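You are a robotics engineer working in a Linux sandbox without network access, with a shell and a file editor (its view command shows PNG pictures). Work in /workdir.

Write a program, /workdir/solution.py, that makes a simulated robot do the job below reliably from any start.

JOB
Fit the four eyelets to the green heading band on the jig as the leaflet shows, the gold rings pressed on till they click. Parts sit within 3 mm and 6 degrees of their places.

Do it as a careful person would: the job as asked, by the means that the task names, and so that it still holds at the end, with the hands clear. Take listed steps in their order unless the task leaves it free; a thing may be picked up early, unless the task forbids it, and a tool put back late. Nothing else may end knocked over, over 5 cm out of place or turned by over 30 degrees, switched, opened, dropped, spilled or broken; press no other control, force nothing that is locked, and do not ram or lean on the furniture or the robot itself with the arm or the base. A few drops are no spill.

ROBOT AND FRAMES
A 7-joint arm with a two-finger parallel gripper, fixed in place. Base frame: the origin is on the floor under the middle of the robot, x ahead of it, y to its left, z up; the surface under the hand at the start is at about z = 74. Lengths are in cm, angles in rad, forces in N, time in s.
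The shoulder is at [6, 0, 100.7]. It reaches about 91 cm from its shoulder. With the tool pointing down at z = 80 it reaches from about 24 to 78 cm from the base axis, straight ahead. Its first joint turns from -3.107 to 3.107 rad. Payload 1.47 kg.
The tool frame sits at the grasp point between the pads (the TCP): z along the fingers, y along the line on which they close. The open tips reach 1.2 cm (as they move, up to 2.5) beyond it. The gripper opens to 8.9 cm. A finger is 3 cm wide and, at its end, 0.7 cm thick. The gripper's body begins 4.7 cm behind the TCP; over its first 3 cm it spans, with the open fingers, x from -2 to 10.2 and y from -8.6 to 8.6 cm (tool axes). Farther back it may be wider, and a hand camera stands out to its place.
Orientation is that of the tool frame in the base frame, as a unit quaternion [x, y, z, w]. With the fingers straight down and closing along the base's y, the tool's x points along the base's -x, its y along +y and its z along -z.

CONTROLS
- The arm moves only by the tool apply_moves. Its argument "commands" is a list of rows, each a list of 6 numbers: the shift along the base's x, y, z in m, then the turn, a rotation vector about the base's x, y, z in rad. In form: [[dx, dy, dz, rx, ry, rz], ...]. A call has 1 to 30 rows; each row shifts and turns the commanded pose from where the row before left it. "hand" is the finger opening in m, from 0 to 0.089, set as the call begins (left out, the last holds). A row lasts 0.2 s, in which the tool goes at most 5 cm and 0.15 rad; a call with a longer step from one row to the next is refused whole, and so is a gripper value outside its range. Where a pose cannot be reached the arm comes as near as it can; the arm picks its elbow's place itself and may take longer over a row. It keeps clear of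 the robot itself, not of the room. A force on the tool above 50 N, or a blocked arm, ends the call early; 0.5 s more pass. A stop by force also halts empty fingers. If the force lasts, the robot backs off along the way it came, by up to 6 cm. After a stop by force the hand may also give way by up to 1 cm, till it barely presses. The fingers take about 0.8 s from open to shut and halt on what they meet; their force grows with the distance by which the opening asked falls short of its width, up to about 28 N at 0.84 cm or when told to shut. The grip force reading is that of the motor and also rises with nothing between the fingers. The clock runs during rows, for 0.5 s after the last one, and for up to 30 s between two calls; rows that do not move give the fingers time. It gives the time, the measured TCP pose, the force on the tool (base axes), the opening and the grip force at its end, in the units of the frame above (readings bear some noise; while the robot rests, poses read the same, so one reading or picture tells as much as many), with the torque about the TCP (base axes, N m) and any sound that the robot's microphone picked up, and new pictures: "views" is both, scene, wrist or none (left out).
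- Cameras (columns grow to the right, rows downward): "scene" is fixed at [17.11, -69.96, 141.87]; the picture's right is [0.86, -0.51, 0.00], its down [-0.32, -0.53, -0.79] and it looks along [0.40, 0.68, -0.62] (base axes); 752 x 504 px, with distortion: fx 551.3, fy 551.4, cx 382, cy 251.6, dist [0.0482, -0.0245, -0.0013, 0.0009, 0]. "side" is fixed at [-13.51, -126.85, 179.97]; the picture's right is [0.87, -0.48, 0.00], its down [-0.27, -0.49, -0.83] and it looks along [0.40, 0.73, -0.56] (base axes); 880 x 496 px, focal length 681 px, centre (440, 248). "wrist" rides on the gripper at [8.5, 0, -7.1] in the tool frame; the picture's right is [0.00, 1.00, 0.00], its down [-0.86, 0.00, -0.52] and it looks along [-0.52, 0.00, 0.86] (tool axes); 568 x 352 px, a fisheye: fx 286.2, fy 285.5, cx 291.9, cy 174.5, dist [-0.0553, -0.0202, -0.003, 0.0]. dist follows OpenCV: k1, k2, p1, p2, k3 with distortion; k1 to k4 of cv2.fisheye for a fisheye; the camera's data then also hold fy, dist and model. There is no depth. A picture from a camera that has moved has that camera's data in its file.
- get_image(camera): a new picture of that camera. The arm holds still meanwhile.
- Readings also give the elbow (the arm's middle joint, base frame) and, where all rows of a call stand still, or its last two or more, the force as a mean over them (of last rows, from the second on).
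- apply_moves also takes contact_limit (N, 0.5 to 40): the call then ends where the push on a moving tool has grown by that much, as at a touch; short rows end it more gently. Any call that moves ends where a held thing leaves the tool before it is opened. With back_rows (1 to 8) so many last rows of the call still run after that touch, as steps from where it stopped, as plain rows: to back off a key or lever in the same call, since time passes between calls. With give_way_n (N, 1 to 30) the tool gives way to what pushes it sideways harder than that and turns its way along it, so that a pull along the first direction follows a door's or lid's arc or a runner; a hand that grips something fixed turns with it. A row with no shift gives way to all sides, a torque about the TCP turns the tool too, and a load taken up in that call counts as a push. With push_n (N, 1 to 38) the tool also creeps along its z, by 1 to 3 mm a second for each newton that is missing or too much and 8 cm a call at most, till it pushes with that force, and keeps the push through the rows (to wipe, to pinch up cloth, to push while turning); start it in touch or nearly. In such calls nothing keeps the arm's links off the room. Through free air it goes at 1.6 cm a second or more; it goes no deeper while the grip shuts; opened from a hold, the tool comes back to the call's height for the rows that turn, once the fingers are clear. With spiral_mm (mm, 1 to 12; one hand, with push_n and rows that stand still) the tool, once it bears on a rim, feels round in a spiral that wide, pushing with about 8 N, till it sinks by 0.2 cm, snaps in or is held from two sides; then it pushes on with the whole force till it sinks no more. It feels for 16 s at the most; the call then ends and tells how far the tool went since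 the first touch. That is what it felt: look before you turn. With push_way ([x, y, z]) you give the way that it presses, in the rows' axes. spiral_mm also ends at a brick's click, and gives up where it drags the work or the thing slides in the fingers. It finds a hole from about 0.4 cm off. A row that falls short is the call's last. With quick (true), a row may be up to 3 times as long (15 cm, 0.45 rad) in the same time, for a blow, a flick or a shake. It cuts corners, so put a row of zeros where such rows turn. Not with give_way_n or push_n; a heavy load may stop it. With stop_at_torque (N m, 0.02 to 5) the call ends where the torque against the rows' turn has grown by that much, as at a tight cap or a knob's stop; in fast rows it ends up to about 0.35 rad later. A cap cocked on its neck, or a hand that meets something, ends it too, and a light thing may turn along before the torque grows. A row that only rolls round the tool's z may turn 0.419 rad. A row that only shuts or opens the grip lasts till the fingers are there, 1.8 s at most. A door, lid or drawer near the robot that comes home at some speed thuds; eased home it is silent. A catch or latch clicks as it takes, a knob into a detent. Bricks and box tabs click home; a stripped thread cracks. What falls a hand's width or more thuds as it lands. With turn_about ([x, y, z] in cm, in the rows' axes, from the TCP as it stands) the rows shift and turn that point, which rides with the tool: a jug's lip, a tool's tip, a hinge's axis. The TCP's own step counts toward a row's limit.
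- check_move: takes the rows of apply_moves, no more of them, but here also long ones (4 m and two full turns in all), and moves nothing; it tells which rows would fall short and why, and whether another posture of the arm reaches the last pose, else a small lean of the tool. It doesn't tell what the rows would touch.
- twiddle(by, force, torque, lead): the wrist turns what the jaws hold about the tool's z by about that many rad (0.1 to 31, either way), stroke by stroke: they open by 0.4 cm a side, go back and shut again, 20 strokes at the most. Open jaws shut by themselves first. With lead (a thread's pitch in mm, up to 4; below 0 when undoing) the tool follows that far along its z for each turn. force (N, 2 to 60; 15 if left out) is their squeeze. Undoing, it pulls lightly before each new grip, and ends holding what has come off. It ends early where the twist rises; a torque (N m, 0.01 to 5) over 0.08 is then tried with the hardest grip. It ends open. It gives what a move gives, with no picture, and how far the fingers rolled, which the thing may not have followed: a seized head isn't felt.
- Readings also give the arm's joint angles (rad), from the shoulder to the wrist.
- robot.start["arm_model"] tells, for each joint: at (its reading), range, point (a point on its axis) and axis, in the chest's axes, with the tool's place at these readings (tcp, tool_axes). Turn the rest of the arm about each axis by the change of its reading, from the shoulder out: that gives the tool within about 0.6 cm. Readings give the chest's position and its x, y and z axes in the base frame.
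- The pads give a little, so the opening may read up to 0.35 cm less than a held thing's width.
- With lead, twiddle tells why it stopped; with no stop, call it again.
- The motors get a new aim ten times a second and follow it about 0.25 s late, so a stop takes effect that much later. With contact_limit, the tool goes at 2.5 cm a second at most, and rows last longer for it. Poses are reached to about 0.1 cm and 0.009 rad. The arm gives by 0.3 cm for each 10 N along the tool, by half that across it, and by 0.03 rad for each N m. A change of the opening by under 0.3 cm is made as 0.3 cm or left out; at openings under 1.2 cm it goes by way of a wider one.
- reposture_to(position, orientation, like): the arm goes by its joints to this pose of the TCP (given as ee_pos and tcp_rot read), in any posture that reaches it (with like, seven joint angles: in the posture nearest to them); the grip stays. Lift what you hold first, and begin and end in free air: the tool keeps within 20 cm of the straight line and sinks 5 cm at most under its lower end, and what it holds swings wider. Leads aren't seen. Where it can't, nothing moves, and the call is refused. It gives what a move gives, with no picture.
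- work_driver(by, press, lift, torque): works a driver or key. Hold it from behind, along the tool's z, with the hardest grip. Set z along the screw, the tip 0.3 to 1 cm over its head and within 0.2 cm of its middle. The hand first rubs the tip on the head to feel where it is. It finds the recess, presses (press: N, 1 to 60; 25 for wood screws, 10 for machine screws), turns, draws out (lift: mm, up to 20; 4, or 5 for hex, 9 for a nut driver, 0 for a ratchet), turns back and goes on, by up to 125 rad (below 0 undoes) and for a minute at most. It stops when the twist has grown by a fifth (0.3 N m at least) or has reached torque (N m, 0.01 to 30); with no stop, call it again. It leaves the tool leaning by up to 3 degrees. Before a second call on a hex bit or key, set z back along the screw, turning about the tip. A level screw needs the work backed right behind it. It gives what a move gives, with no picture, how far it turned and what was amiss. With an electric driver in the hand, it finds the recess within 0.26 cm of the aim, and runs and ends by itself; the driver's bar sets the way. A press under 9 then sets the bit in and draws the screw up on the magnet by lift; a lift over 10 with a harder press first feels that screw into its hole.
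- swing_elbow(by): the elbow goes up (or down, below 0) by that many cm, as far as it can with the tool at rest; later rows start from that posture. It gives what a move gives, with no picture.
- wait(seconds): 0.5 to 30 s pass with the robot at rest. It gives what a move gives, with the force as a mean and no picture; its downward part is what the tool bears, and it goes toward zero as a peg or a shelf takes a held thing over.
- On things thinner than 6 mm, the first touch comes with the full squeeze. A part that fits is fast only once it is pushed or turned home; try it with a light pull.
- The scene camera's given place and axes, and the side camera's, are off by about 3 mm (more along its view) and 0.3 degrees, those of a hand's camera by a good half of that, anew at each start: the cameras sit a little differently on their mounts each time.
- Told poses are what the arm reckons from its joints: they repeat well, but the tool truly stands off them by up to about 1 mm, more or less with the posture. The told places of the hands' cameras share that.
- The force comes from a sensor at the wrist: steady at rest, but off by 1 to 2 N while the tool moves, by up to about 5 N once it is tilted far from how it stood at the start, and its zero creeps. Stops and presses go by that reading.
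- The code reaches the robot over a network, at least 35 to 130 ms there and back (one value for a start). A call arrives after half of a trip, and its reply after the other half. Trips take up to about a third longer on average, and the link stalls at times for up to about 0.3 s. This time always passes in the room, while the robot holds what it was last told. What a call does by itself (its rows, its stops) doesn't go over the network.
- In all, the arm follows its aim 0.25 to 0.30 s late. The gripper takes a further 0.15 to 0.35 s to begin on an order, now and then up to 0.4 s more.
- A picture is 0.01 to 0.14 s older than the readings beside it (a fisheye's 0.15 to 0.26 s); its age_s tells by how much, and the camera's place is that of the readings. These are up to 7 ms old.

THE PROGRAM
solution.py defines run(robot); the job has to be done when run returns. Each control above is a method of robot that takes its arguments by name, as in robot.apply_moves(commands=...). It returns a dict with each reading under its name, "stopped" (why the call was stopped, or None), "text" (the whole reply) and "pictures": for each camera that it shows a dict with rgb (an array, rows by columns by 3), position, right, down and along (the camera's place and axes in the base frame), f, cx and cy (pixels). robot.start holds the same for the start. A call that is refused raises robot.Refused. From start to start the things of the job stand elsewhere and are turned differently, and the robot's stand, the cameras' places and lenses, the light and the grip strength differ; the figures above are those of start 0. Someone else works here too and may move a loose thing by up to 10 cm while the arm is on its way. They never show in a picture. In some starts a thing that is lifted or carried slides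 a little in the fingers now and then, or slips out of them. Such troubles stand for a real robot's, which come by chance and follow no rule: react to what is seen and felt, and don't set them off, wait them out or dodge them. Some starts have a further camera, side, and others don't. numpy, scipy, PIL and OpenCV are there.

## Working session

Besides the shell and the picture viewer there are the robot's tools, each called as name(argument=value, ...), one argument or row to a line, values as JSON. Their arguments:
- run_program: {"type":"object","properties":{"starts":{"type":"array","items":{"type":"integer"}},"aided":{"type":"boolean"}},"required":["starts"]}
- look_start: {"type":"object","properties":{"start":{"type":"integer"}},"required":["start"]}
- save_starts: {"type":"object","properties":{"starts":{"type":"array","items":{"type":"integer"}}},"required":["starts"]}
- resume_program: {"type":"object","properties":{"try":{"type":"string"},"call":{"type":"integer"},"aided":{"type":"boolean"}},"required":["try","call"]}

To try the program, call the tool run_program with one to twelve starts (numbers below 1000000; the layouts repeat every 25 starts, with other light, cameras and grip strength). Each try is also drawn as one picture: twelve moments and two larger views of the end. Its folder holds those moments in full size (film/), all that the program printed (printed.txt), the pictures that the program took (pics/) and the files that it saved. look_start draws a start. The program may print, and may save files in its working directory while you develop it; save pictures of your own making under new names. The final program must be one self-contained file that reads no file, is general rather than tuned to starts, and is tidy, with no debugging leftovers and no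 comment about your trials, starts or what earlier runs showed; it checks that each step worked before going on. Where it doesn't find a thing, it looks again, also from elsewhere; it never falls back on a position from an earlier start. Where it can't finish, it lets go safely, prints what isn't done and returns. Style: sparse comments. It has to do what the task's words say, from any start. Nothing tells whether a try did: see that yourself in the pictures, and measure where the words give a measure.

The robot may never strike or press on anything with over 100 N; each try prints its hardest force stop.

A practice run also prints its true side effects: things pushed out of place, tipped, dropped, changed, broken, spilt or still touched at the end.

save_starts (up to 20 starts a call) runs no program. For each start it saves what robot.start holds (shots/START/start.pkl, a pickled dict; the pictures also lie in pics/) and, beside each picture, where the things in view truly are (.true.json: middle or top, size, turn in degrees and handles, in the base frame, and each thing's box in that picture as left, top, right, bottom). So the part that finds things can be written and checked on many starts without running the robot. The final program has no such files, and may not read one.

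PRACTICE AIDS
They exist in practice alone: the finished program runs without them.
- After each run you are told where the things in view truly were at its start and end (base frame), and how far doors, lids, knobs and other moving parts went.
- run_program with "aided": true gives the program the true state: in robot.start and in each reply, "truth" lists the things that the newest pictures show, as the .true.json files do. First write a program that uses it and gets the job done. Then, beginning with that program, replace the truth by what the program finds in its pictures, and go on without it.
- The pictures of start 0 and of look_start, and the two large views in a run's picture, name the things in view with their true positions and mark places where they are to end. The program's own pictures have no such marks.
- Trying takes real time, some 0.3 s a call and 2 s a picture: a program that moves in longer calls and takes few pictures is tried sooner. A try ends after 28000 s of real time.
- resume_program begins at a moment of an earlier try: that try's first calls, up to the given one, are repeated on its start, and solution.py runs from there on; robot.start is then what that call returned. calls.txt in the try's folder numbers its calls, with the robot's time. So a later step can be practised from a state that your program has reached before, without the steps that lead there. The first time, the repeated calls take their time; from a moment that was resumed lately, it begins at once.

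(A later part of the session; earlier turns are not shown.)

```bash
cd /workdir && ls && wc -l src/*.py && tail -30 solution.py
```

```text
__pycache__
base.py
build.sh
cam0.py
debug.py
dev.py
exp.sh
lg.sh
mont.py
mr.sh
pics
resume.py
runs
shots
solution.py
src
start0
sub.py
tmp
  119 src/a_head.py
  102 src/b_view.py
  180 src/c_fit.py
  141 src/d_search.py
  173 src/e_arm.py
  565 src/f_job.py
 1280 total
_send=Arm.send
def _snd(self,rows,opening=None,**o):
    f0=self.reply['wrist_force'][2]; r=_send(self,rows,opening,**o)
    if self.reply.get('heard'): _S.append(f'{self.reply["heard"]}{f0:.0f}')
    if (r and 'contact_limit' not in o) or self.reply.get('heard'): _log('   STOP/HEARD',r,_st(self))
    if 'out of reach' in self.reply['text']: _log('   SHORT',self.reply['text'].split('out of reach')[1][30:160].split(chr(10))[0],self.reply['joint angles'],_st(self))
    return r
Arm.send=_snd
_init=Job.__init__
def _i(self,r): _init(self,r); _J.append(self)
Job.__init__=_i
_run=run
def run(robot):
    t=_t.process_time()
    try: _run(robot)
    finally:
        _pk.dump(_META,open('meta.pkl','wb')); print('; '.join(_S)[:420],f'cpu {_t.process_time()-t:.0f}')

def _survey(self):
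    r=self.room; r.jig=level([55.12, 10.0, 75.48],np.pi/2); r.leaflet=level([80.2, 5.6, 74.0],0.17); r.table_z=73.98
    r.outline=np.array([[105.4, -16.4], [105.0, 32.0], [92.2, 79.6], [91.8, 80.0], [91.0, 80.8], [21.0, 80.8], [19.8, 79.6], [19.8, 72.0], [22.6, -28.4], [23.0, -35.6], [26.6, -58.4], [27.4, -59.2], [27.8, -59.6], [28.6, -60.0], [71.4, -62.4], [84.6, -62.0], [102.6, -60.0], [103.8, -59.6], [105.0, -58.4], [105.4, -28.4]]); self.mount=Pose(np.array([[0.9999982551631733, 0.0018486373360932962, -0.0002687203170750059], [-0.0018474628262168543, 0.9999890174193409, 0.0043071941919477896], [0.00027667980582948777, -0.004306690225800297, 0.9999906878904344]]),np.array([0.13705035214545436, -0.022001040845722106, 0.32288674396684813])); self.gains=np.array([0.00863557835618572, 0.009093619310511118, 0.010125698539812706])
    self.clicked=set(); self.band_laid=False
Job.survey=_survey
def _exp(robot):
    robot.start['pictures']={c:robot.get_image(camera=c)['pictures'][c] for c in ('wrist','scene')}
    job=Job(robot); job.survey(); job.let_go()
    for _ in range(3):
        try: job.advance()
        except Mishap: job.let_go()
_run=_exp
```

```bash
cd /workdir && cat src/a_head.py src/b_view.py src/c_fit.py
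```

```text
"""Fit four eyelets to the heading band: collars on the pegs, band over them, gold rings pressed on."""
from collections import defaultdict
from dataclasses import dataclass, replace
from itertools import product

import cv2
import numpy as np
from scipy import ndimage
from scipy.spatial.transform import Rotation

# Lengths in cm. A part's frame lies in the middle of its underside, z along its axis.
UP = np.array([0.0, 0.0, 1.0])
TABLE_Z = 74.0
STATIONS = (-15.0, -5.0, 5.0, 15.0)
JIG_SIZE = (46.0, 8.6, 1.5)
BAND_SIZE = (40.0, 6.0, 0.36)
LEAFLET_SIZE = (19.3, 42.0, 26.5)
SLAT_H, REST_H = 0.9, 1.6
RING_R, BARREL_R, BORE_R = 2.25, 1.5, 1.24
FLANGE_H, COLLAR_H, GOLD_H, PEG_H = 0.39, 1.36, 0.8, 1.05
FULL_OPEN = 8.85


# ---------------------------------------------------------------- geometry

def turn(rotvec):
    return Rotation.from_rotvec(rotvec).as_matrix()


def rotvec(R):
    return Rotation.from_matrix(R).as_rotvec()


def norm(v):
    return np.linalg.norm(v, axis=-1)


def wrap(angle, period=2 * np.pi):
    return (angle + period / 2) % period - period / 2


def aligning(a, b):
    """The shortest rotation that takes the direction a to b."""
    axis = np.cross(a, b)
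    return turn(axis / (norm(axis) + 1e-12) * np.arctan2(norm(axis), np.dot(a, b)))


def tool_axes(heading, lean=0.0):
    """Fingers down, the camera's side towards heading, the tips leaning that way."""
    return turn(UP * heading) @ turn([0, -lean, 0]) @ np.diag([1.0, -1.0, -1.0])


def tip_reach(opening):
    """How far the finger tips stand beyond the TCP."""
    return float(np.interp(opening, [0, 1.5, 3, 4.5, 6, 7, 8.9], [2.44, 2.48, 2.46, 2.35, 2.11, 1.88, 1.22]))


def circle(count):
    angles = np.linspace(0, 2 * np.pi, count, endpoint=False)
    return np.stack([np.cos(angles), np.sin(angles), 0 * angles], -1)


def lattice(*axes):
    return np.stack(np.meshgrid(*axes, indexing="ij"), -1).astype(float)


def box_points(low, high, step):
    axes = [np.linspace(a, b, int(np.ceil(abs(b - a) / step)) + 1) for a, b in zip(low, high)]
    return lattice(*axes).reshape(-1, 3)


def slab_pieces(size):
    """Points that span a long box, in pieces short enough to stay convex in a fisheye's picture."""
    length, width, height = size
    piece = box_points((0, -width / 2, 0), (length / 8, width / 2, height), 1.5)
    return np.array([piece + [length * k / 8, 0, 0] for k in range(-4, 4)])


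@dataclass(eq=False)
class Pose:
    R: np.ndarray
    p: np.ndarray

    def __call__(self, points):
        return np.asarray(points, float) @ self.R.T + self.p

    def __matmul__(self, other):
        return Pose(self.R @ other.R, self(other.p))

    def inv(self):
        return Pose(self.R.T, -self.R.T @ self.p)

    def shifted(self, by):
        return Pose(self.R, self.p + by)

    def angle_to(self, other):
        return np.arccos(np.clip(((self.R * other.R).sum() - 1) / 2, -1, 1))

    @property
    def axis(self):
        return self.R[:, 2]

    @property
    def heading(self):
        return np.arctan2(self.R[1, 0], self.R[0, 0])

    @property
    def tilt(self):
        return np.arccos(np.clip(self.R[2, 2], -1, 1))


def level(p, heading=0.0):
    return Pose(turn(UP * heading), np.array(p, float))


def tool_pose(reply):
    return Pose(Rotation.from_quat(reply["tcp_rot"]).as_matrix(), np.array(reply["ee_pos"], float))


# ---------------------------------------------------------------- pictures

def ramp(value, low, high):
    return np.clip((value - low) / (high - low), 0, 1)


def white_balance(rgb):
    """Gains that make the red table top read (1, 0.61, 0.58) and grey things neutral."""
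    pixels = cv2.blur(np.asarray(rgb, np.float32), (5, 5)).reshape(-1, 3) + 1
    r, g, b = pixels.T
    red = (r > 45) & (g < 0.7 * r) & (b > 0.72 * g)
    if red.sum() < 500:
        return np.array([1, 1.07, 1.18]) / 125
    return np.array([1, 0.61, 0.58]) / np.median(pixels[red], axis=0)


class View:
    """A picture with its camera and soft colour classes."""

    def __init__(self, picture, gains=None, mount=None, reply=None):
        u, _, vt = np.linalg.svd(np.array([picture["right"], picture["down"], picture["along"]], float).T)
        self.pose = Pose(u @ vt, np.array(picture["position"], float))
        if mount is not None:
            self.pose = self.pose @ mount
        self.focal = np.array([picture["f"], picture.get("fy", picture["f"])])
        self.centre = np.array([picture["cx"], picture["cy"]])
        self.dist = np.array(picture.get("dist", np.zeros(5)), float)
        self.fisheye = picture.get("model") == "fisheye"
        raw = np.asarray(picture["rgb"], np.float32)
        gains = white_balance(raw) if gains is None else gains
        self.rgb = cv2.GaussianBlur(raw * gains.astype(np.float32), (0, 0), 0.7)
        self.clear = np.ones(raw.shape[:2], np.float32)
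        if reply is not None:
            self.mask_hand(tool_pose(reply), reply["grip_width"])
        self.classify(ramp(cv2.blur(raw.min(axis=2), (3, 3)), 205, 230))

    def classify(self, glare):
        r, g, b = np.moveaxis(self.rgb, -1, 0)
        top = self.rgb.max(axis=2) + 0.03
        pale = ramp((top - 0.03 - self.rgb.min(axis=2)) / top, 0.36, 0.12)
        yellow, green = (g - b) / top, (g - r) / top
        gold = ramp(b / top, 0.52, 0.3) * ramp((r - g) / top, -0.1, 0.05)
        self.maps = {
            "grey": np.maximum(pale, glare),
            "white": np.maximum(pale * ramp(top, 0.3, 0.5) * ramp(green, 0.2, 0.1), glare),
            "light": ramp(self.rgb.min(axis=2), 0.1, 1.5),
            "dark": ramp(r, 0.95, 0.3),
            "peg": ramp(top, 0.8, 0.55) * pale,
            "green": ramp(green, -0.1, 0.25),
            "gold": gold * ramp(top, 0.1, 0.25),
            "shiny": gold * ramp(top, 0.5, 0.75),
            "wood": ramp(yellow, 0.1, 0.18) * ramp((r - g) / top, 0.0, 0.08),
            "table": ramp(yellow, 0.18, 0.1) * ramp((r - g) / top, 0.15, 0.27),
        }

    def mask_hand(self, tool, opening):
        tip, half = tip_reach(opening), opening / 2
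        for side in (-1, 1):
            for low, high in (((-1.6, half - 0.08, -4.5), (1.6, half + 0.95, tip + 0.1)),
                              ((-1.6, half, -4.5), (1.6, half + 1.6, tip - 1.4)),
                              ((-1.8, half + 0.5, -5.5), (1.8, half + 4.5, tip - 4.0))):
                outline = self.project(tool(box_points(low, high, 1.0) * [1, side, 1]))
                cv2.fillConvexPoly(self.clear, cv2.convexHull(outline.round().astype(np.int32)), 0)
        rows, cols = np.indices(self.clear.shape)
        self.clear[np.hypot(cols - self.centre[0], rows - self.centre[1]) > 0.95 * self.focal[0]] = 0
        self.clear[rows > self.centre[1] + 0.53 * self.focal[1]] = 0

    def project(self, points):
        x, y, z = np.moveaxis((np.asarray(points, float) - self.pose.p) @ self.pose.R, -1, 0)
        k = self.dist
        if self.fisheye:
            off = np.hypot(x, y) + 1e-9
            t = np.minimum(np.arctan2(off, z), 1.3)
            scale = t * np.polyval([k[3], k[2], k[1], k[0], 1], t * t) / off
            flat = np.stack([x * scale, y * scale], -1)
        else:
            x, y = (np.clip(v / np.maximum(z, 1e-3), -1, 1) for v in (x, y))
            r2 = x * x + y * y
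            scale = np.polyval([k[4], k[1], k[0], 1], r2)
            flat = np.stack([x * scale + 2 * k[2] * x * y + k[3] * (r2 + 2 * x * x),
                             y * scale + 2 * k[3] * x * y + k[2] * (r2 + 2 * y * y)], -1)
        return flat * self.focal + self.centre

    @staticmethod
    def sample(image, pixels):
        return ndimage.map_coordinates(image, [pixels[..., 1], pixels[..., 0]], order=1)

    def without(self, pieces):
        """The clear part of the picture, less these convex pieces and a margin round them."""
        mask = np.ones_like(self.clear)
        for piece in pieces:
            cv2.fillConvexPoly(mask, cv2.convexHull(self.project(piece).astype(np.int32)), 0)
        return cv2.erode(mask, np.ones((9, 9))) * self.clear

    def sees(self, points):
        return self.sample(self.clear, self.project(points)) > 0.99

    def share(self, colour, points):
        """How much each point looks like that colour; 0 where it is hidden."""
        return self.sample(self.maps[colour] * self.clear, self.project(points))


# ---------------------------------------------------------------- outline fitting

def section(r0, r1, h0, h1):
    return [(r0, h0), (r1, h0), (r1, h1), (r0, h1)]


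class Shape:
    """Convex (radius, height) sections spun about z and repeated along x."""

    def __init__(self, colour, sections, sides=("outer", "inner"), creases=(), stations=(0.0,)):
        self.colour, self.sides, self.creases, self.stations = colour, sides, creases, stations
        self.sections = [np.array(s, float) for s in sections]
        self.height = max(s[:, 1].max() for s in self.sections)

    def overturned(self):
        sections = [[(r, self.height - h) for r, h in corners[::-1]] for corners in self.sections]
        return Shape(self.colour, sections, self.sides, self.creases)

    def lowest(self, pose):
        return pose.p[2] + (np.vstack(self.sections) @ [-np.sin(pose.tilt), pose.axis[2]]).min()

    def contains(self, points):
        r, h = np.hypot(points[..., 0], points[..., 1]), points[..., 2]
        inside = np.zeros(r.shape, bool)
        for corners in self.sections:
            edges = np.roll(corners, -1, 0) - corners
            inside |= np.all([e[0] * (h - c[1]) >= e[1] * (r - c[0]) for c, e in zip(corners, edges)], axis=0)
        return inside

    def outline(self, eye):
        """Points of the edges seen from eye, their outward normals, and which lie on the silhouette."""
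        radial, found = circle(60), []
        for station in self.stations:
            middle = np.array([station, 0, 0])
            local = eye - middle
            flat_eye = np.stack([radial @ local, np.full(len(radial), local[2])], -1)
            curves = [(radial * r + UP * h, -radial + 0.5 * UP, False) for r, h in self.creases]
            for corners in self.sections:
                rays = corners - flat_eye[:, None]
                bearing = np.arctan2(rays[..., 0], np.abs(rays[..., 1]))
                for side in self.sides:
                    sign = 1 if side == "outer" else -1
                    pick = (sign * bearing).argmax(axis=1)
                    ray = rays[np.arange(len(rays)), pick]
                    ray *= sign * np.sign(local[2]) / norm(ray)[:, None]
                    curves.append((radial * corners[pick, :1] + UP * corners[pick, 1:],
                                   UP * ray[:, :1] - radial * ray[:, 1:], True))
            for points, normals, silhouette in curves:
                sight = (local - points) / norm(local - points)[:, None]
                steps = np.arange(-3.5 if silhouette else 0.1, 3.5, 0.1)[:, None, None]
                free = ~self.contains(points + 0.05 * normals + steps * sight).any(axis=0)
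                found.append((points[free] + middle, normals[free], np.full(free.sum(), silhouette)))
        return [np.concatenate(column) for column in zip(*found)]


class Slab:
    """A flat box with holes."""

    def __init__(self, size, holes):
        self.colour, self.size, self.holes = holes.colour, size, holes

    def outline(self, eye):
        found = [self.holes.outline(eye)]
        for normal in circle(4):
            middle, side = normal * self.size / 2, np.cross(UP, normal) * self.size
            points = middle + np.linspace(-0.47, 0.47, int(3 * norm(side)))[:, None] * side
            points[:, 2] = 0 if (eye - middle) @ normal > 0 else self.size[2]
            found.append((points, np.tile(normal, (len(points), 1)), np.ones(len(points), bool)))
        return [np.concatenate(column) for column in zip(*found)]


COLLAR = Shape("grey", [[(1.3, 0), (RING_R, 0), (RING_R, FLANGE_H), (BORE_R, FLANGE_H), (BORE_R, 0.06)],
                        [(BORE_R, FLANGE_H), (BARREL_R, FLANGE_H), (BARREL_R, 1.15), (1.45, COLLAR_H),
                         (BORE_R, COLLAR_H)]], creases=[(BORE_R, COLLAR_H)])
FLANGE = Shape("grey", COLLAR.sections, sides=("outer",))
GOLD = Shape("gold", [[(1.68, 0), (RING_R, 0), (RING_R, 0.46), (2.2, 0.63), (2.08, 0.755), (1.91, GOLD_H),
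                       (1.75, GOLD_H), (1.65, 0.77), (1.58, 0.7), (1.55, 0.6), (1.55, 0.13)]])
RIM = Shape("light", [section(BORE_R, BARREL_R, COLLAR_H - 0.02, COLLAR_H)], sides=("inner",))
PEG_SECTION = [(0, 0), (1.19, 0), (1.19, 0.72), (0.87, PEG_H), (0, PEG_H)]
PEG = Shape("dark", [PEG_SECTION], sides=("outer",))
JIG = Shape("dark", [PEG_SECTION], sides=("outer",), stations=STATIONS)
HOLES = Shape("green", [section(1.64, 2.6, 0, BAND_SIZE[2])], sides=("inner",), stations=STATIONS)
BAND = Slab(np.subtract(BAND_SIZE, (0.15, 0.08, 0)), HOLES)


def match_edges(shape, view, pose, reach):
    """Model points, picture normals, found edges and weights. Reach 0 asks for the finest search."""
    points, normals, silhouette = shape.outline(pose.inv()(view.pose.p))
    pixels = view.project(pose(points))
    across = (view.project(pose(points + 0.01 * np.cross(UP, normals))) - pixels)[:, ::-1] * [1, -1]
    outward = view.project(pose(points + 0.01 * normals)) - pixels
    across *= (np.sign((across * outward).sum(axis=1)) / (norm(across) + 1e-9))[:, None]
    keep = (view.sample(view.clear, pixels) > 0.99) & (silhouette | (reach == 0))
    points, pixels, across, silhouette = points[keep], pixels[keep], across[keep], silhouette[keep]

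    offsets = np.arange(-(reach or 2) - 1, (reach or 2) + 1.1, 0.5)
    line = pixels[:, None] + offsets[:, None] * across[:, None]
    if reach:
        profile = view.sample(view.maps[shape.colour], line)
        slope = (profile[:, :-4] - profile[:, 4:]) / 0.4
    else:
        profile = np.stack([view.sample(view.rgb[..., c], line) for c in range(3)], -1)
        slope = norm(profile[:, :-4] - profile[:, 4:]) / 0.25
    clear = view.sample(view.clear, line) > 0.99
    slope = slope * (clear[:, :-4] & clear[:, 4:])
    offsets = offsets[2:-2]
    best = (slope * (1 - 0.3 * bool(reach) * (offsets / offsets[-1]) ** 2)).argmax(axis=1)
    inner, rows = np.clip(best, 1, len(offsets) - 2), np.arange(len(best))
    before, peak, after = (slope[rows, inner + k] for k in (-1, 0, 1))
    shift = offsets[inner] + np.clip(0.25 * (after - before) / (np.abs(2 * peak - before - after) + 1e-6), -0.3, 0.3)
    weight = ramp(peak, 0.15, 1.0) * (best == inner) * (before > 0) * (after > 0)
    return points, across, pixels + shift[:, None] * across, weight


@dataclass(eq=False)
class Fit:
    shape: Shape
    pose: Pose
    values: np.ndarray
    quality: float   # the share of the outline that lies on the colour's border
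    accuracy: float  # the share of all edges that are met to a fraction of a pixel


def fit_outline(shape, views, place, spread, reaches=(8, 5, 3, 3, 0, 0), start=None):
    """Adjust the values of place(values, view), each expected within its spread of 0, to the pictures."""
    spread = np.array(spread, float)
    values = np.zeros(len(spread)) if start is None else np.array(start, float)

    def misses(matches, trial):
        return np.concatenate([((view.project(place(trial, view)(points)) - edges) * across).sum(axis=1)
                               for view, (points, across, edges, _) in zip(views, matches)])

    for reach in reaches:
        matches = [match_edges(shape, view, place(values, view), reach) for view in views]
        strength = np.concatenate([m[3] for m in matches])
        miss = misses(matches, values)
        slopes = np.stack([misses(matches, values + d) - miss for d in np.diag(spread * 1e-3)], -1) * 1e3
        step, noise = np.zeros(len(spread)), max(1.0, reach)
        for width in (2.0, 1.0, 0.5, 0.4):
            weight = strength / (1 + ((miss + slopes @ step) / (width * noise)) ** 2) / noise ** 2
            step = -np.linalg.solve(slopes.T * weight @ slopes + np.eye(len(spread)),
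                                    slopes.T * weight @ miss + values / spread)
        values = values + step * spread
    scores = []
    for reach, near, far in ((4, 0.8, 2.2), (reaches[-1], 0.2, 1.2)):
        matches = [match_edges(shape, view, place(values, view), reach) for view in views]
        hits = ramp(np.concatenate([m[3] for m in matches]), 0, 0.3) * ramp(abs(misses(matches, values)), far, near)
        scores.append(hits.sum() / max(len(hits), 25))
    return Fit(shape, place(values, views[-1]), values, *scores)


def fit_free(shape, views, guess, shift=(1, 1, 1), twist=(0.3, 0.3, 1e-4), **options):
    """Fit a pose near guess; shift and twist give the freedom along and about the base's axes."""
    def place(values, _):
        return Pose(turn(values[3:]) @ guess.R, guess.p + values[:3])
    return fit_outline(shape, views, place, [*shift, *twist], **options)


def fit_level(shape, views, guess, shift=1.0, rise=1e-3, spin=1e-4, **options):
    return fit_free(shape, views, guess, (shift, shift, rise), (1e-4, 1e-4, spin), **options)


def best_of(fits, doubt=lambda fit: 0):
    return max(fits, key=lambda fit: fit.accuracy + 0.5 * fit.quality - doubt(fit))


def calibrate(views, jig):
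    """The jig's pose and the error of the hand camera's mount, from several views of the pegs."""
    def unpack(v):
        return level(jig.p + v[:3], jig.heading + v[3]), Pose(turn(v[7:]), v[4:7])

    def place(values, view):
        pose, mount = unpack(values)
        return view.pose @ mount.inv() @ view.pose.inv() @ pose

    spread = [1, 1, 0.01, 0.05] + [0.3] * 3 + [0.005] * 3
    fit = fit_outline(JIG, views, place, spread, reaches=(12, 8, 5, 3, 0, 0))
    return (*unpack(fit.values), fit.quality)
```

```bash
cd /workdir && cat src/d_search.py src/e_arm.py
```

```text
# ---------------------------------------------------------------- searching the table

CELL = 0.4
GRID = lattice(np.arange(15, 112, CELL), np.arange(-90, 90, CELL))


def at_height(xy, z):
    return np.concatenate([xy[..., :2], np.full(xy.shape[:-1] + (1,), z)], -1)


def plan_view(views, colour, z):
    """A colour's map on the level z, as the mean over the views that show each place."""
    points = at_height(GRID, z)
    seen = sum(view.sees(points).astype(int) for view in views)
    return (sum(view.share(colour, points) for view in views) / np.maximum(seen, 1)).astype(np.float32)


def mean_over(image, mask):
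    return cv2.filter2D(image, -1, (mask / mask.sum()).astype(np.float32), borderType=cv2.BORDER_CONSTANT)


def find_pattern(score_map, headings, z):
    """The level pose at which score_map(x, y), given a stencil in the thing's own axes, peaks."""
    stencil = lattice(*[np.arange(-70, 71) * CELL] * 2)
    best, pose = -np.inf, None
    for heading in headings:
        score = score_map(*np.moveaxis(stencil @ turn(UP * heading)[:2, :2], -1, 0))
        if score.max() > best:
            best, pose = score.max(), level([*GRID.reshape(-1, 2)[score.argmax()], z], heading)
    return pose, best


def station_distance(x, y):
    return np.min([np.hypot(x - station, y) for station in STATIONS], axis=0)


def find_jig(views):
    z = TABLE_Z + JIG_SIZE[2]
    pegs = np.log(cv2.blur(plan_view(views, "peg", z + 0.7), (3, 3)) + 0.02)
    wood = plan_view(views, "wood", z)

    def score_map(x, y):
        off = station_distance(x, y)
        board = (off > 2) & (abs(x) < 22.5) & (abs(y) < 3.5)
        around = (abs(x) < 27) & (abs(y) < 7.5) & ((abs(x) > 24) | (abs(y) > 5.5))
        return np.exp(mean_over(pegs, off < 0.6)) * (mean_over(wood, board) - mean_over(wood, around))

    pose, score = find_pattern(score_map, np.radians(np.arange(0, 180, 2)), z)
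    return pose if score > 0.35 else None


def find_band(views, z):
    green = plan_view(views, "green", z)

    def score_map(x, y):
        off = station_distance(x, y)
        cloth = (off > 1.8) & (abs(x) < 19.8) & (abs(y) < 2.8)
        around = (abs(x) < 22) & (abs(y) < 5) & ((abs(x) > 20.4) | (abs(y) > 3.4))
        return mean_over(green, cloth) - mean_over(green, around) - 0.5 * mean_over(green, off < 1.4)

    pose, score = find_pattern(score_map, np.radians(np.arange(0, 180, 2)), z)
    return pose if score > 0.45 else None


def find_leaflet(views, z):
    """The middle of the leaflet's foot, with x pointing into it."""
    white = plan_view(views, "white", z)

    def score_map(x, y):
        beyond = abs(y) - LEAFLET_SIZE[1] / 2
        behind, before = abs(x - 1.3) < 1, abs(x + 1.3) < 1
        return (mean_over(white, behind & (beyond < 0)) - mean_over(white, before & (beyond < 0))
                - 0.7 * mean_over(white, behind & (abs(beyond - 2.5) < 2)))

    pose, score = find_pattern(score_map, np.radians(np.arange(-50, 51, 2)), z)
    return pose if score > 0.5 else None


def find_table(views, z):
    """The outline of the table top, as a convex polygon."""
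    red = np.max([plan_view([view], "table", z) for view in views], axis=0) > 0.8
    labels, count = ndimage.label(ndimage.binary_opening(red, iterations=3))
    if not count:
        return None
    top = GRID[labels == 1 + np.bincount(labels.ravel())[1:].argmax()]
    return cv2.convexHull(top.astype(np.float32))[:, 0].astype(float)


def find_rings(view, colour, z, least):
    """Places that look like a ring of that colour, the clearest first."""
    x, y = np.moveaxis(lattice(*[np.arange(-14, 15) * CELL] * 2), -1, 0)
    radius, sector = np.hypot(x, y), np.round(np.arctan2(y, x) / np.pi * 3) % 6
    image = plan_view([view], colour, z)
    ring, around = (np.sort([mean_over(image, band & (sector == k)) for k in range(6)], axis=0)
                    for band in (abs(radius - 1.8) < 0.45, abs(radius - 4.3) < 1))
    score = ring[:5].mean(axis=0) - around[3:].mean(axis=0)
    peaks = (score == ndimage.maximum_filter(score, 13)) & (score > least)
    return at_height(GRID[peaks], z)[np.argsort(-score[peaks])]


class Room:
    """What the hand has to keep clear of."""

    def __init__(self):
        self.table_z, self.outline, self.leaflet, self.jig = TABLE_Z, None, None, None

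    def inside_table(self, points):
        if self.outline is None:
            return np.full(points.shape[:-1], 100.0)
        edges = np.roll(self.outline, -1, 0) - self.outline
        inward = edges[:, ::-1] * [-1, 1] / norm(edges)[:, None]
        return (points[..., :2] @ inward.T - (inward * self.outline).sum(axis=1)).min(axis=-1)

    def off_leaflet(self, points):
        if self.leaflet is None:
            return np.full(points.shape[:-1], 100.0)
        x, y, z = np.moveaxis(self.leaflet.inv()(points), -1, 0)
        depth, width, height = LEAFLET_SIZE
        face = (z * depth - x * height) / np.hypot(depth, height)
        return np.max([face, abs(y) - width / 2, z - height, x - depth], axis=0)

    def clearance(self, points):
        """The least distance to the leaflet and to the walls, which may stand just past the table."""
        return min(self.off_leaflet(points).min(), self.inside_table(points).min() + 2)

    def heights(self, points, views, ignored):
        """The height of what lies under each point, judged by its colour, but for the ignored pieces."""
        total, count = np.zeros(points.shape[:-1]), np.zeros(points.shape[:-1])
        for view in views:
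            cover, layers = view.without([*ignored, *self.jig(slab_pieces(JIG_SIZE) - UP * JIG_SIZE[2])]), []
            for colour, height in (("green", REST_H + 0.6), ("shiny", 1.7), ("white", 1.4), ("wood", SLAT_H)):
                pixels = view.project(at_height(points, self.table_z + height))
                shown = view.sample(cover, pixels)
                layers.append(height * shown * ramp(view.sample(view.maps[colour], pixels), 0.3, 0.7))
            total, count = total + np.max(layers, axis=0), count + shown
        heights = self.table_z + total / np.maximum(count, 1)
        x, y, _ = np.moveaxis(self.jig.inv()(points), -1, 0)
        board = (abs(x) < JIG_SIZE[0] / 2) & (abs(y) < JIG_SIZE[1] / 2)
        return np.maximum(heights, board * (self.jig.p[2] + COLLAR_H * (station_distance(x, y) < 1.9)))



# ---------------------------------------------------------------- the arm

class Mishap(Exception):
    """A step went wrong and may be tried again."""


def mirrored(points):
    return np.vstack([points, points * [1, -1, 1]])


def finger_points(width, opening, margin=0.0):
    """The lower ends of the fingers, swept from the opening to the width."""
    tip = tip_reach(width)
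    return mirrored(np.vstack([
        box_points((-1.5 - margin, width / 2, tip), (1.5 + margin, opening / 2 + 0.7 + margin, tip), 0.45),
        box_points((-1.5, width / 2, tip - 3), (1.5, opening / 2 + 1.4, tip - 1.5), 1.5)]))


def body_points(opening):
    """The links, the camera and the wrist."""
    return np.vstack([box_points((-2, -opening / 2 - 4.2, -7.7), (2, opening / 2 + 4.2, -3), 4),
                      box_points((2, -2.5, -11), (10.5, 2.5, -4.7), 4),
                      box_points((10.5, -2.5, -11), (12, 2.5, -7), 5),
                      box_points((-4, -5, -15), (4, 5, -10), 5),
                      box_points((-5, -5, -28), (5, 5, -16), 6)])


def hand_points(opening):
    return np.vstack([body_points(opening), finger_points(opening, opening)])


def row(shift, twist=(0, 0, 0)):
    return [*(float(v) / 100 for v in shift), *map(float, twist)]


class Arm:
    STILL = row((0, 0, 0))

    def __init__(self, robot):
        self.robot, self.reply, self.clicks = robot, robot.start, 0
        self.aim = self.tool
        model = robot.start["arm_model"]
        joints = np.array(model["point"], float)
        self.shoulder = robot.start["chest position"] + joints[1] @ np.array(robot.start["chest axes"])
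        self.span = norm(joints[3] - joints[1]) + norm(joints[5] - joints[3])
        hand = model["tcp"] - joints[5]
        self.hand_length = abs(hand @ model["axis"][6])
        self.wrist_offset = np.sqrt(max(hand @ hand - self.hand_length ** 2, 0))

    @property
    def tool(self):
        return tool_pose(self.reply)

    @property
    def opening(self):
        return self.reply["grip_width"]

    @property
    def push(self):
        return self.reply["wrist_force"][2]

    @property
    def twisted(self):
        """Whether the elbow or the wrist has wandered sideways, which costs reach."""
        joints = self.reply["joint angles"]
        return max(abs(joints[2]), abs(joints[4])) > 0.6

    def bearing(self, point):
        return np.arctan2(point[1] - self.shoulder[1], point[0] - self.shoulder[0])

    def ahead(self, bearing, distance, z):
        return at_height(self.shoulder + turn(UP * bearing) @ [distance, 0, 0], z)

    def spin(self, tool):
        """The tool's turn about its own axis, 0 with the camera facing away from the shoulder."""
        upright = Pose(aligning(tool.axis, -UP) @ tool.R, tool.p)
        return wrap(upright.heading - self.bearing(tool.p))

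    def spare_reach(self, tool):
        way = tool([0, 0, -self.hand_length]) - self.shoulder
        along = way @ tool.axis
        return self.span - np.hypot(along, norm(way - along * tool.axis) - self.wrist_offset)

    def between(self, start, goal, step):
        """Poses from start to goal, turning the way that keeps the last joint in its range."""
        first = self.spin(start)
        if abs(first) > 2.5:
            first = wrap(first + self.reply["joint angles"][6]) - self.reply["joint angles"][6]
        ends = np.array([[*pose.p, *rotvec(aligning(-UP, pose.axis)), spin + self.bearing(pose.p)]
                         for pose, spin in ((start, first), (goal, self.spin(goal)))])
        way = ends[1] - ends[0]
        count = int(max(norm(way[:3]) / step, (norm(way[3:6]) + abs(way[6])) / 0.13)) + 1
        return [Pose(turn(v[3:6]) @ tool_axes(v[6]), v[:3]) for v in np.linspace(*ends, count + 1)[1:]]

    def send(self, rows, opening=None, **options):
        if opening is not None:
            options["hand"] = opening / 100
        self.reply = self.robot.apply_moves(commands=rows, **options)
        self.clicks += any(sound in str(self.reply.get("heard")) for sound in ("snap", "click"))
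        return self.reply["stopped"]

    def move(self, *goals, step=4.0, **options):
        """Go through the goals; gives the reason for an early stop, if there was one."""
        poses = [self.aim]
        for goal in goals:
            poses += self.between(poses[-1], goal, step) + [goal]
        rows = [row(b.p - a.p, rotvec(b.R @ a.R.T)) for a, b in zip(poses, poses[1:])]
        stopped = None
        while rows and not stopped:
            stopped, rows = self.send(rows[:30], **options), rows[30:]
            if "out of reach" in self.reply["text"]:
                break
        # Rows count from the commanded pose, which the readings give only roughly: average them.
        shift, twist = self.tool.p - poses[-1].p, rotvec(self.tool.R @ poses[-1].R.T)
        share = 1.0 if stopped or norm(shift) > 0.3 or norm(twist) > 0.03 else 0.5
        self.aim = Pose(turn(share * twist) @ poses[-1].R, poses[-1].p + share * shift)
        return stopped

    def is_at(self, goal, distance, angle):
        return norm(self.tool.p - goal.p) < distance and self.tool.angle_to(goal) < angle

    def go(self, *goals, **options):
        stopped = self.move(*goals, **options)
        if not stopped and not self.is_at(goals[-1], 0.3, 0.03) and self.is_at(goals[-1], 3, 0.3):
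            stopped = self.feel(goals[-1], 6, 0.5)
        if stopped or not self.is_at(goals[-1], 0.6, 0.06):
            raise Mishap(stopped or "a pose was out of reach")

    def settle(self, goal):
        """Go there slowly and exactly."""
        for _ in range(3):
            self.go(goal, step=0.4, contact_limit=6)
            if self.is_at(Pose(goal.R, at_height(goal.p, self.tool.p[2])), 0.06, 0.007):
                break

    def feel(self, goal, force=4.0, step=0.15):
        """Go towards the goal till something is touched."""
        return self.move(goal, step=step, contact_limit=force)

    def rise(self, by, step=0.7):
        goal = self.tool.shifted(UP * by)
        if self.move(goal, step=step):
            self.move(goal, step=step)

    def untwist(self):
        tool = self.tool
        self.reply = self.robot.reposture_to(
            position=tool.p.tolist(), orientation=Rotation.from_matrix(tool.R).as_quat().tolist(),
            like=[float(self.bearing(tool.p)), 0.1, 0, 2.1, 0, 1.1, 0])
        self.aim = self.tool

    def set_opening(self, opening):
        self.send([self.STILL] * 2, opening)

    def press(self, force, **options):
        self.send([self.STILL] * 6, push_n=force, push_way=[0, 0, -1], **options)
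        self.aim = self.tool

    def bear_down(self, upright, by):
        """Push that much deeper. The arm bends outwards under load, so steer against the sideways force."""
        shift = turn(UP * self.bearing(upright.p)) @ [-0.3 * by, 0, -by]
        shift[:2] += 0.02 * np.array(self.reply["wrist_force"][:2])
        twist = 0.5 * rotvec(upright.R @ self.tool.R.T)
        stopped = self.send([row(shift / 2, twist / 2)] * 2)
        self.aim = self.tool if stopped else Pose(turn(twist) @ self.aim.R, self.aim.p + shift)
        return stopped

    def ease_off(self):
        for _ in range(3):
            if self.push > 4:
                self.press(1, give_way_n=1.5)
```

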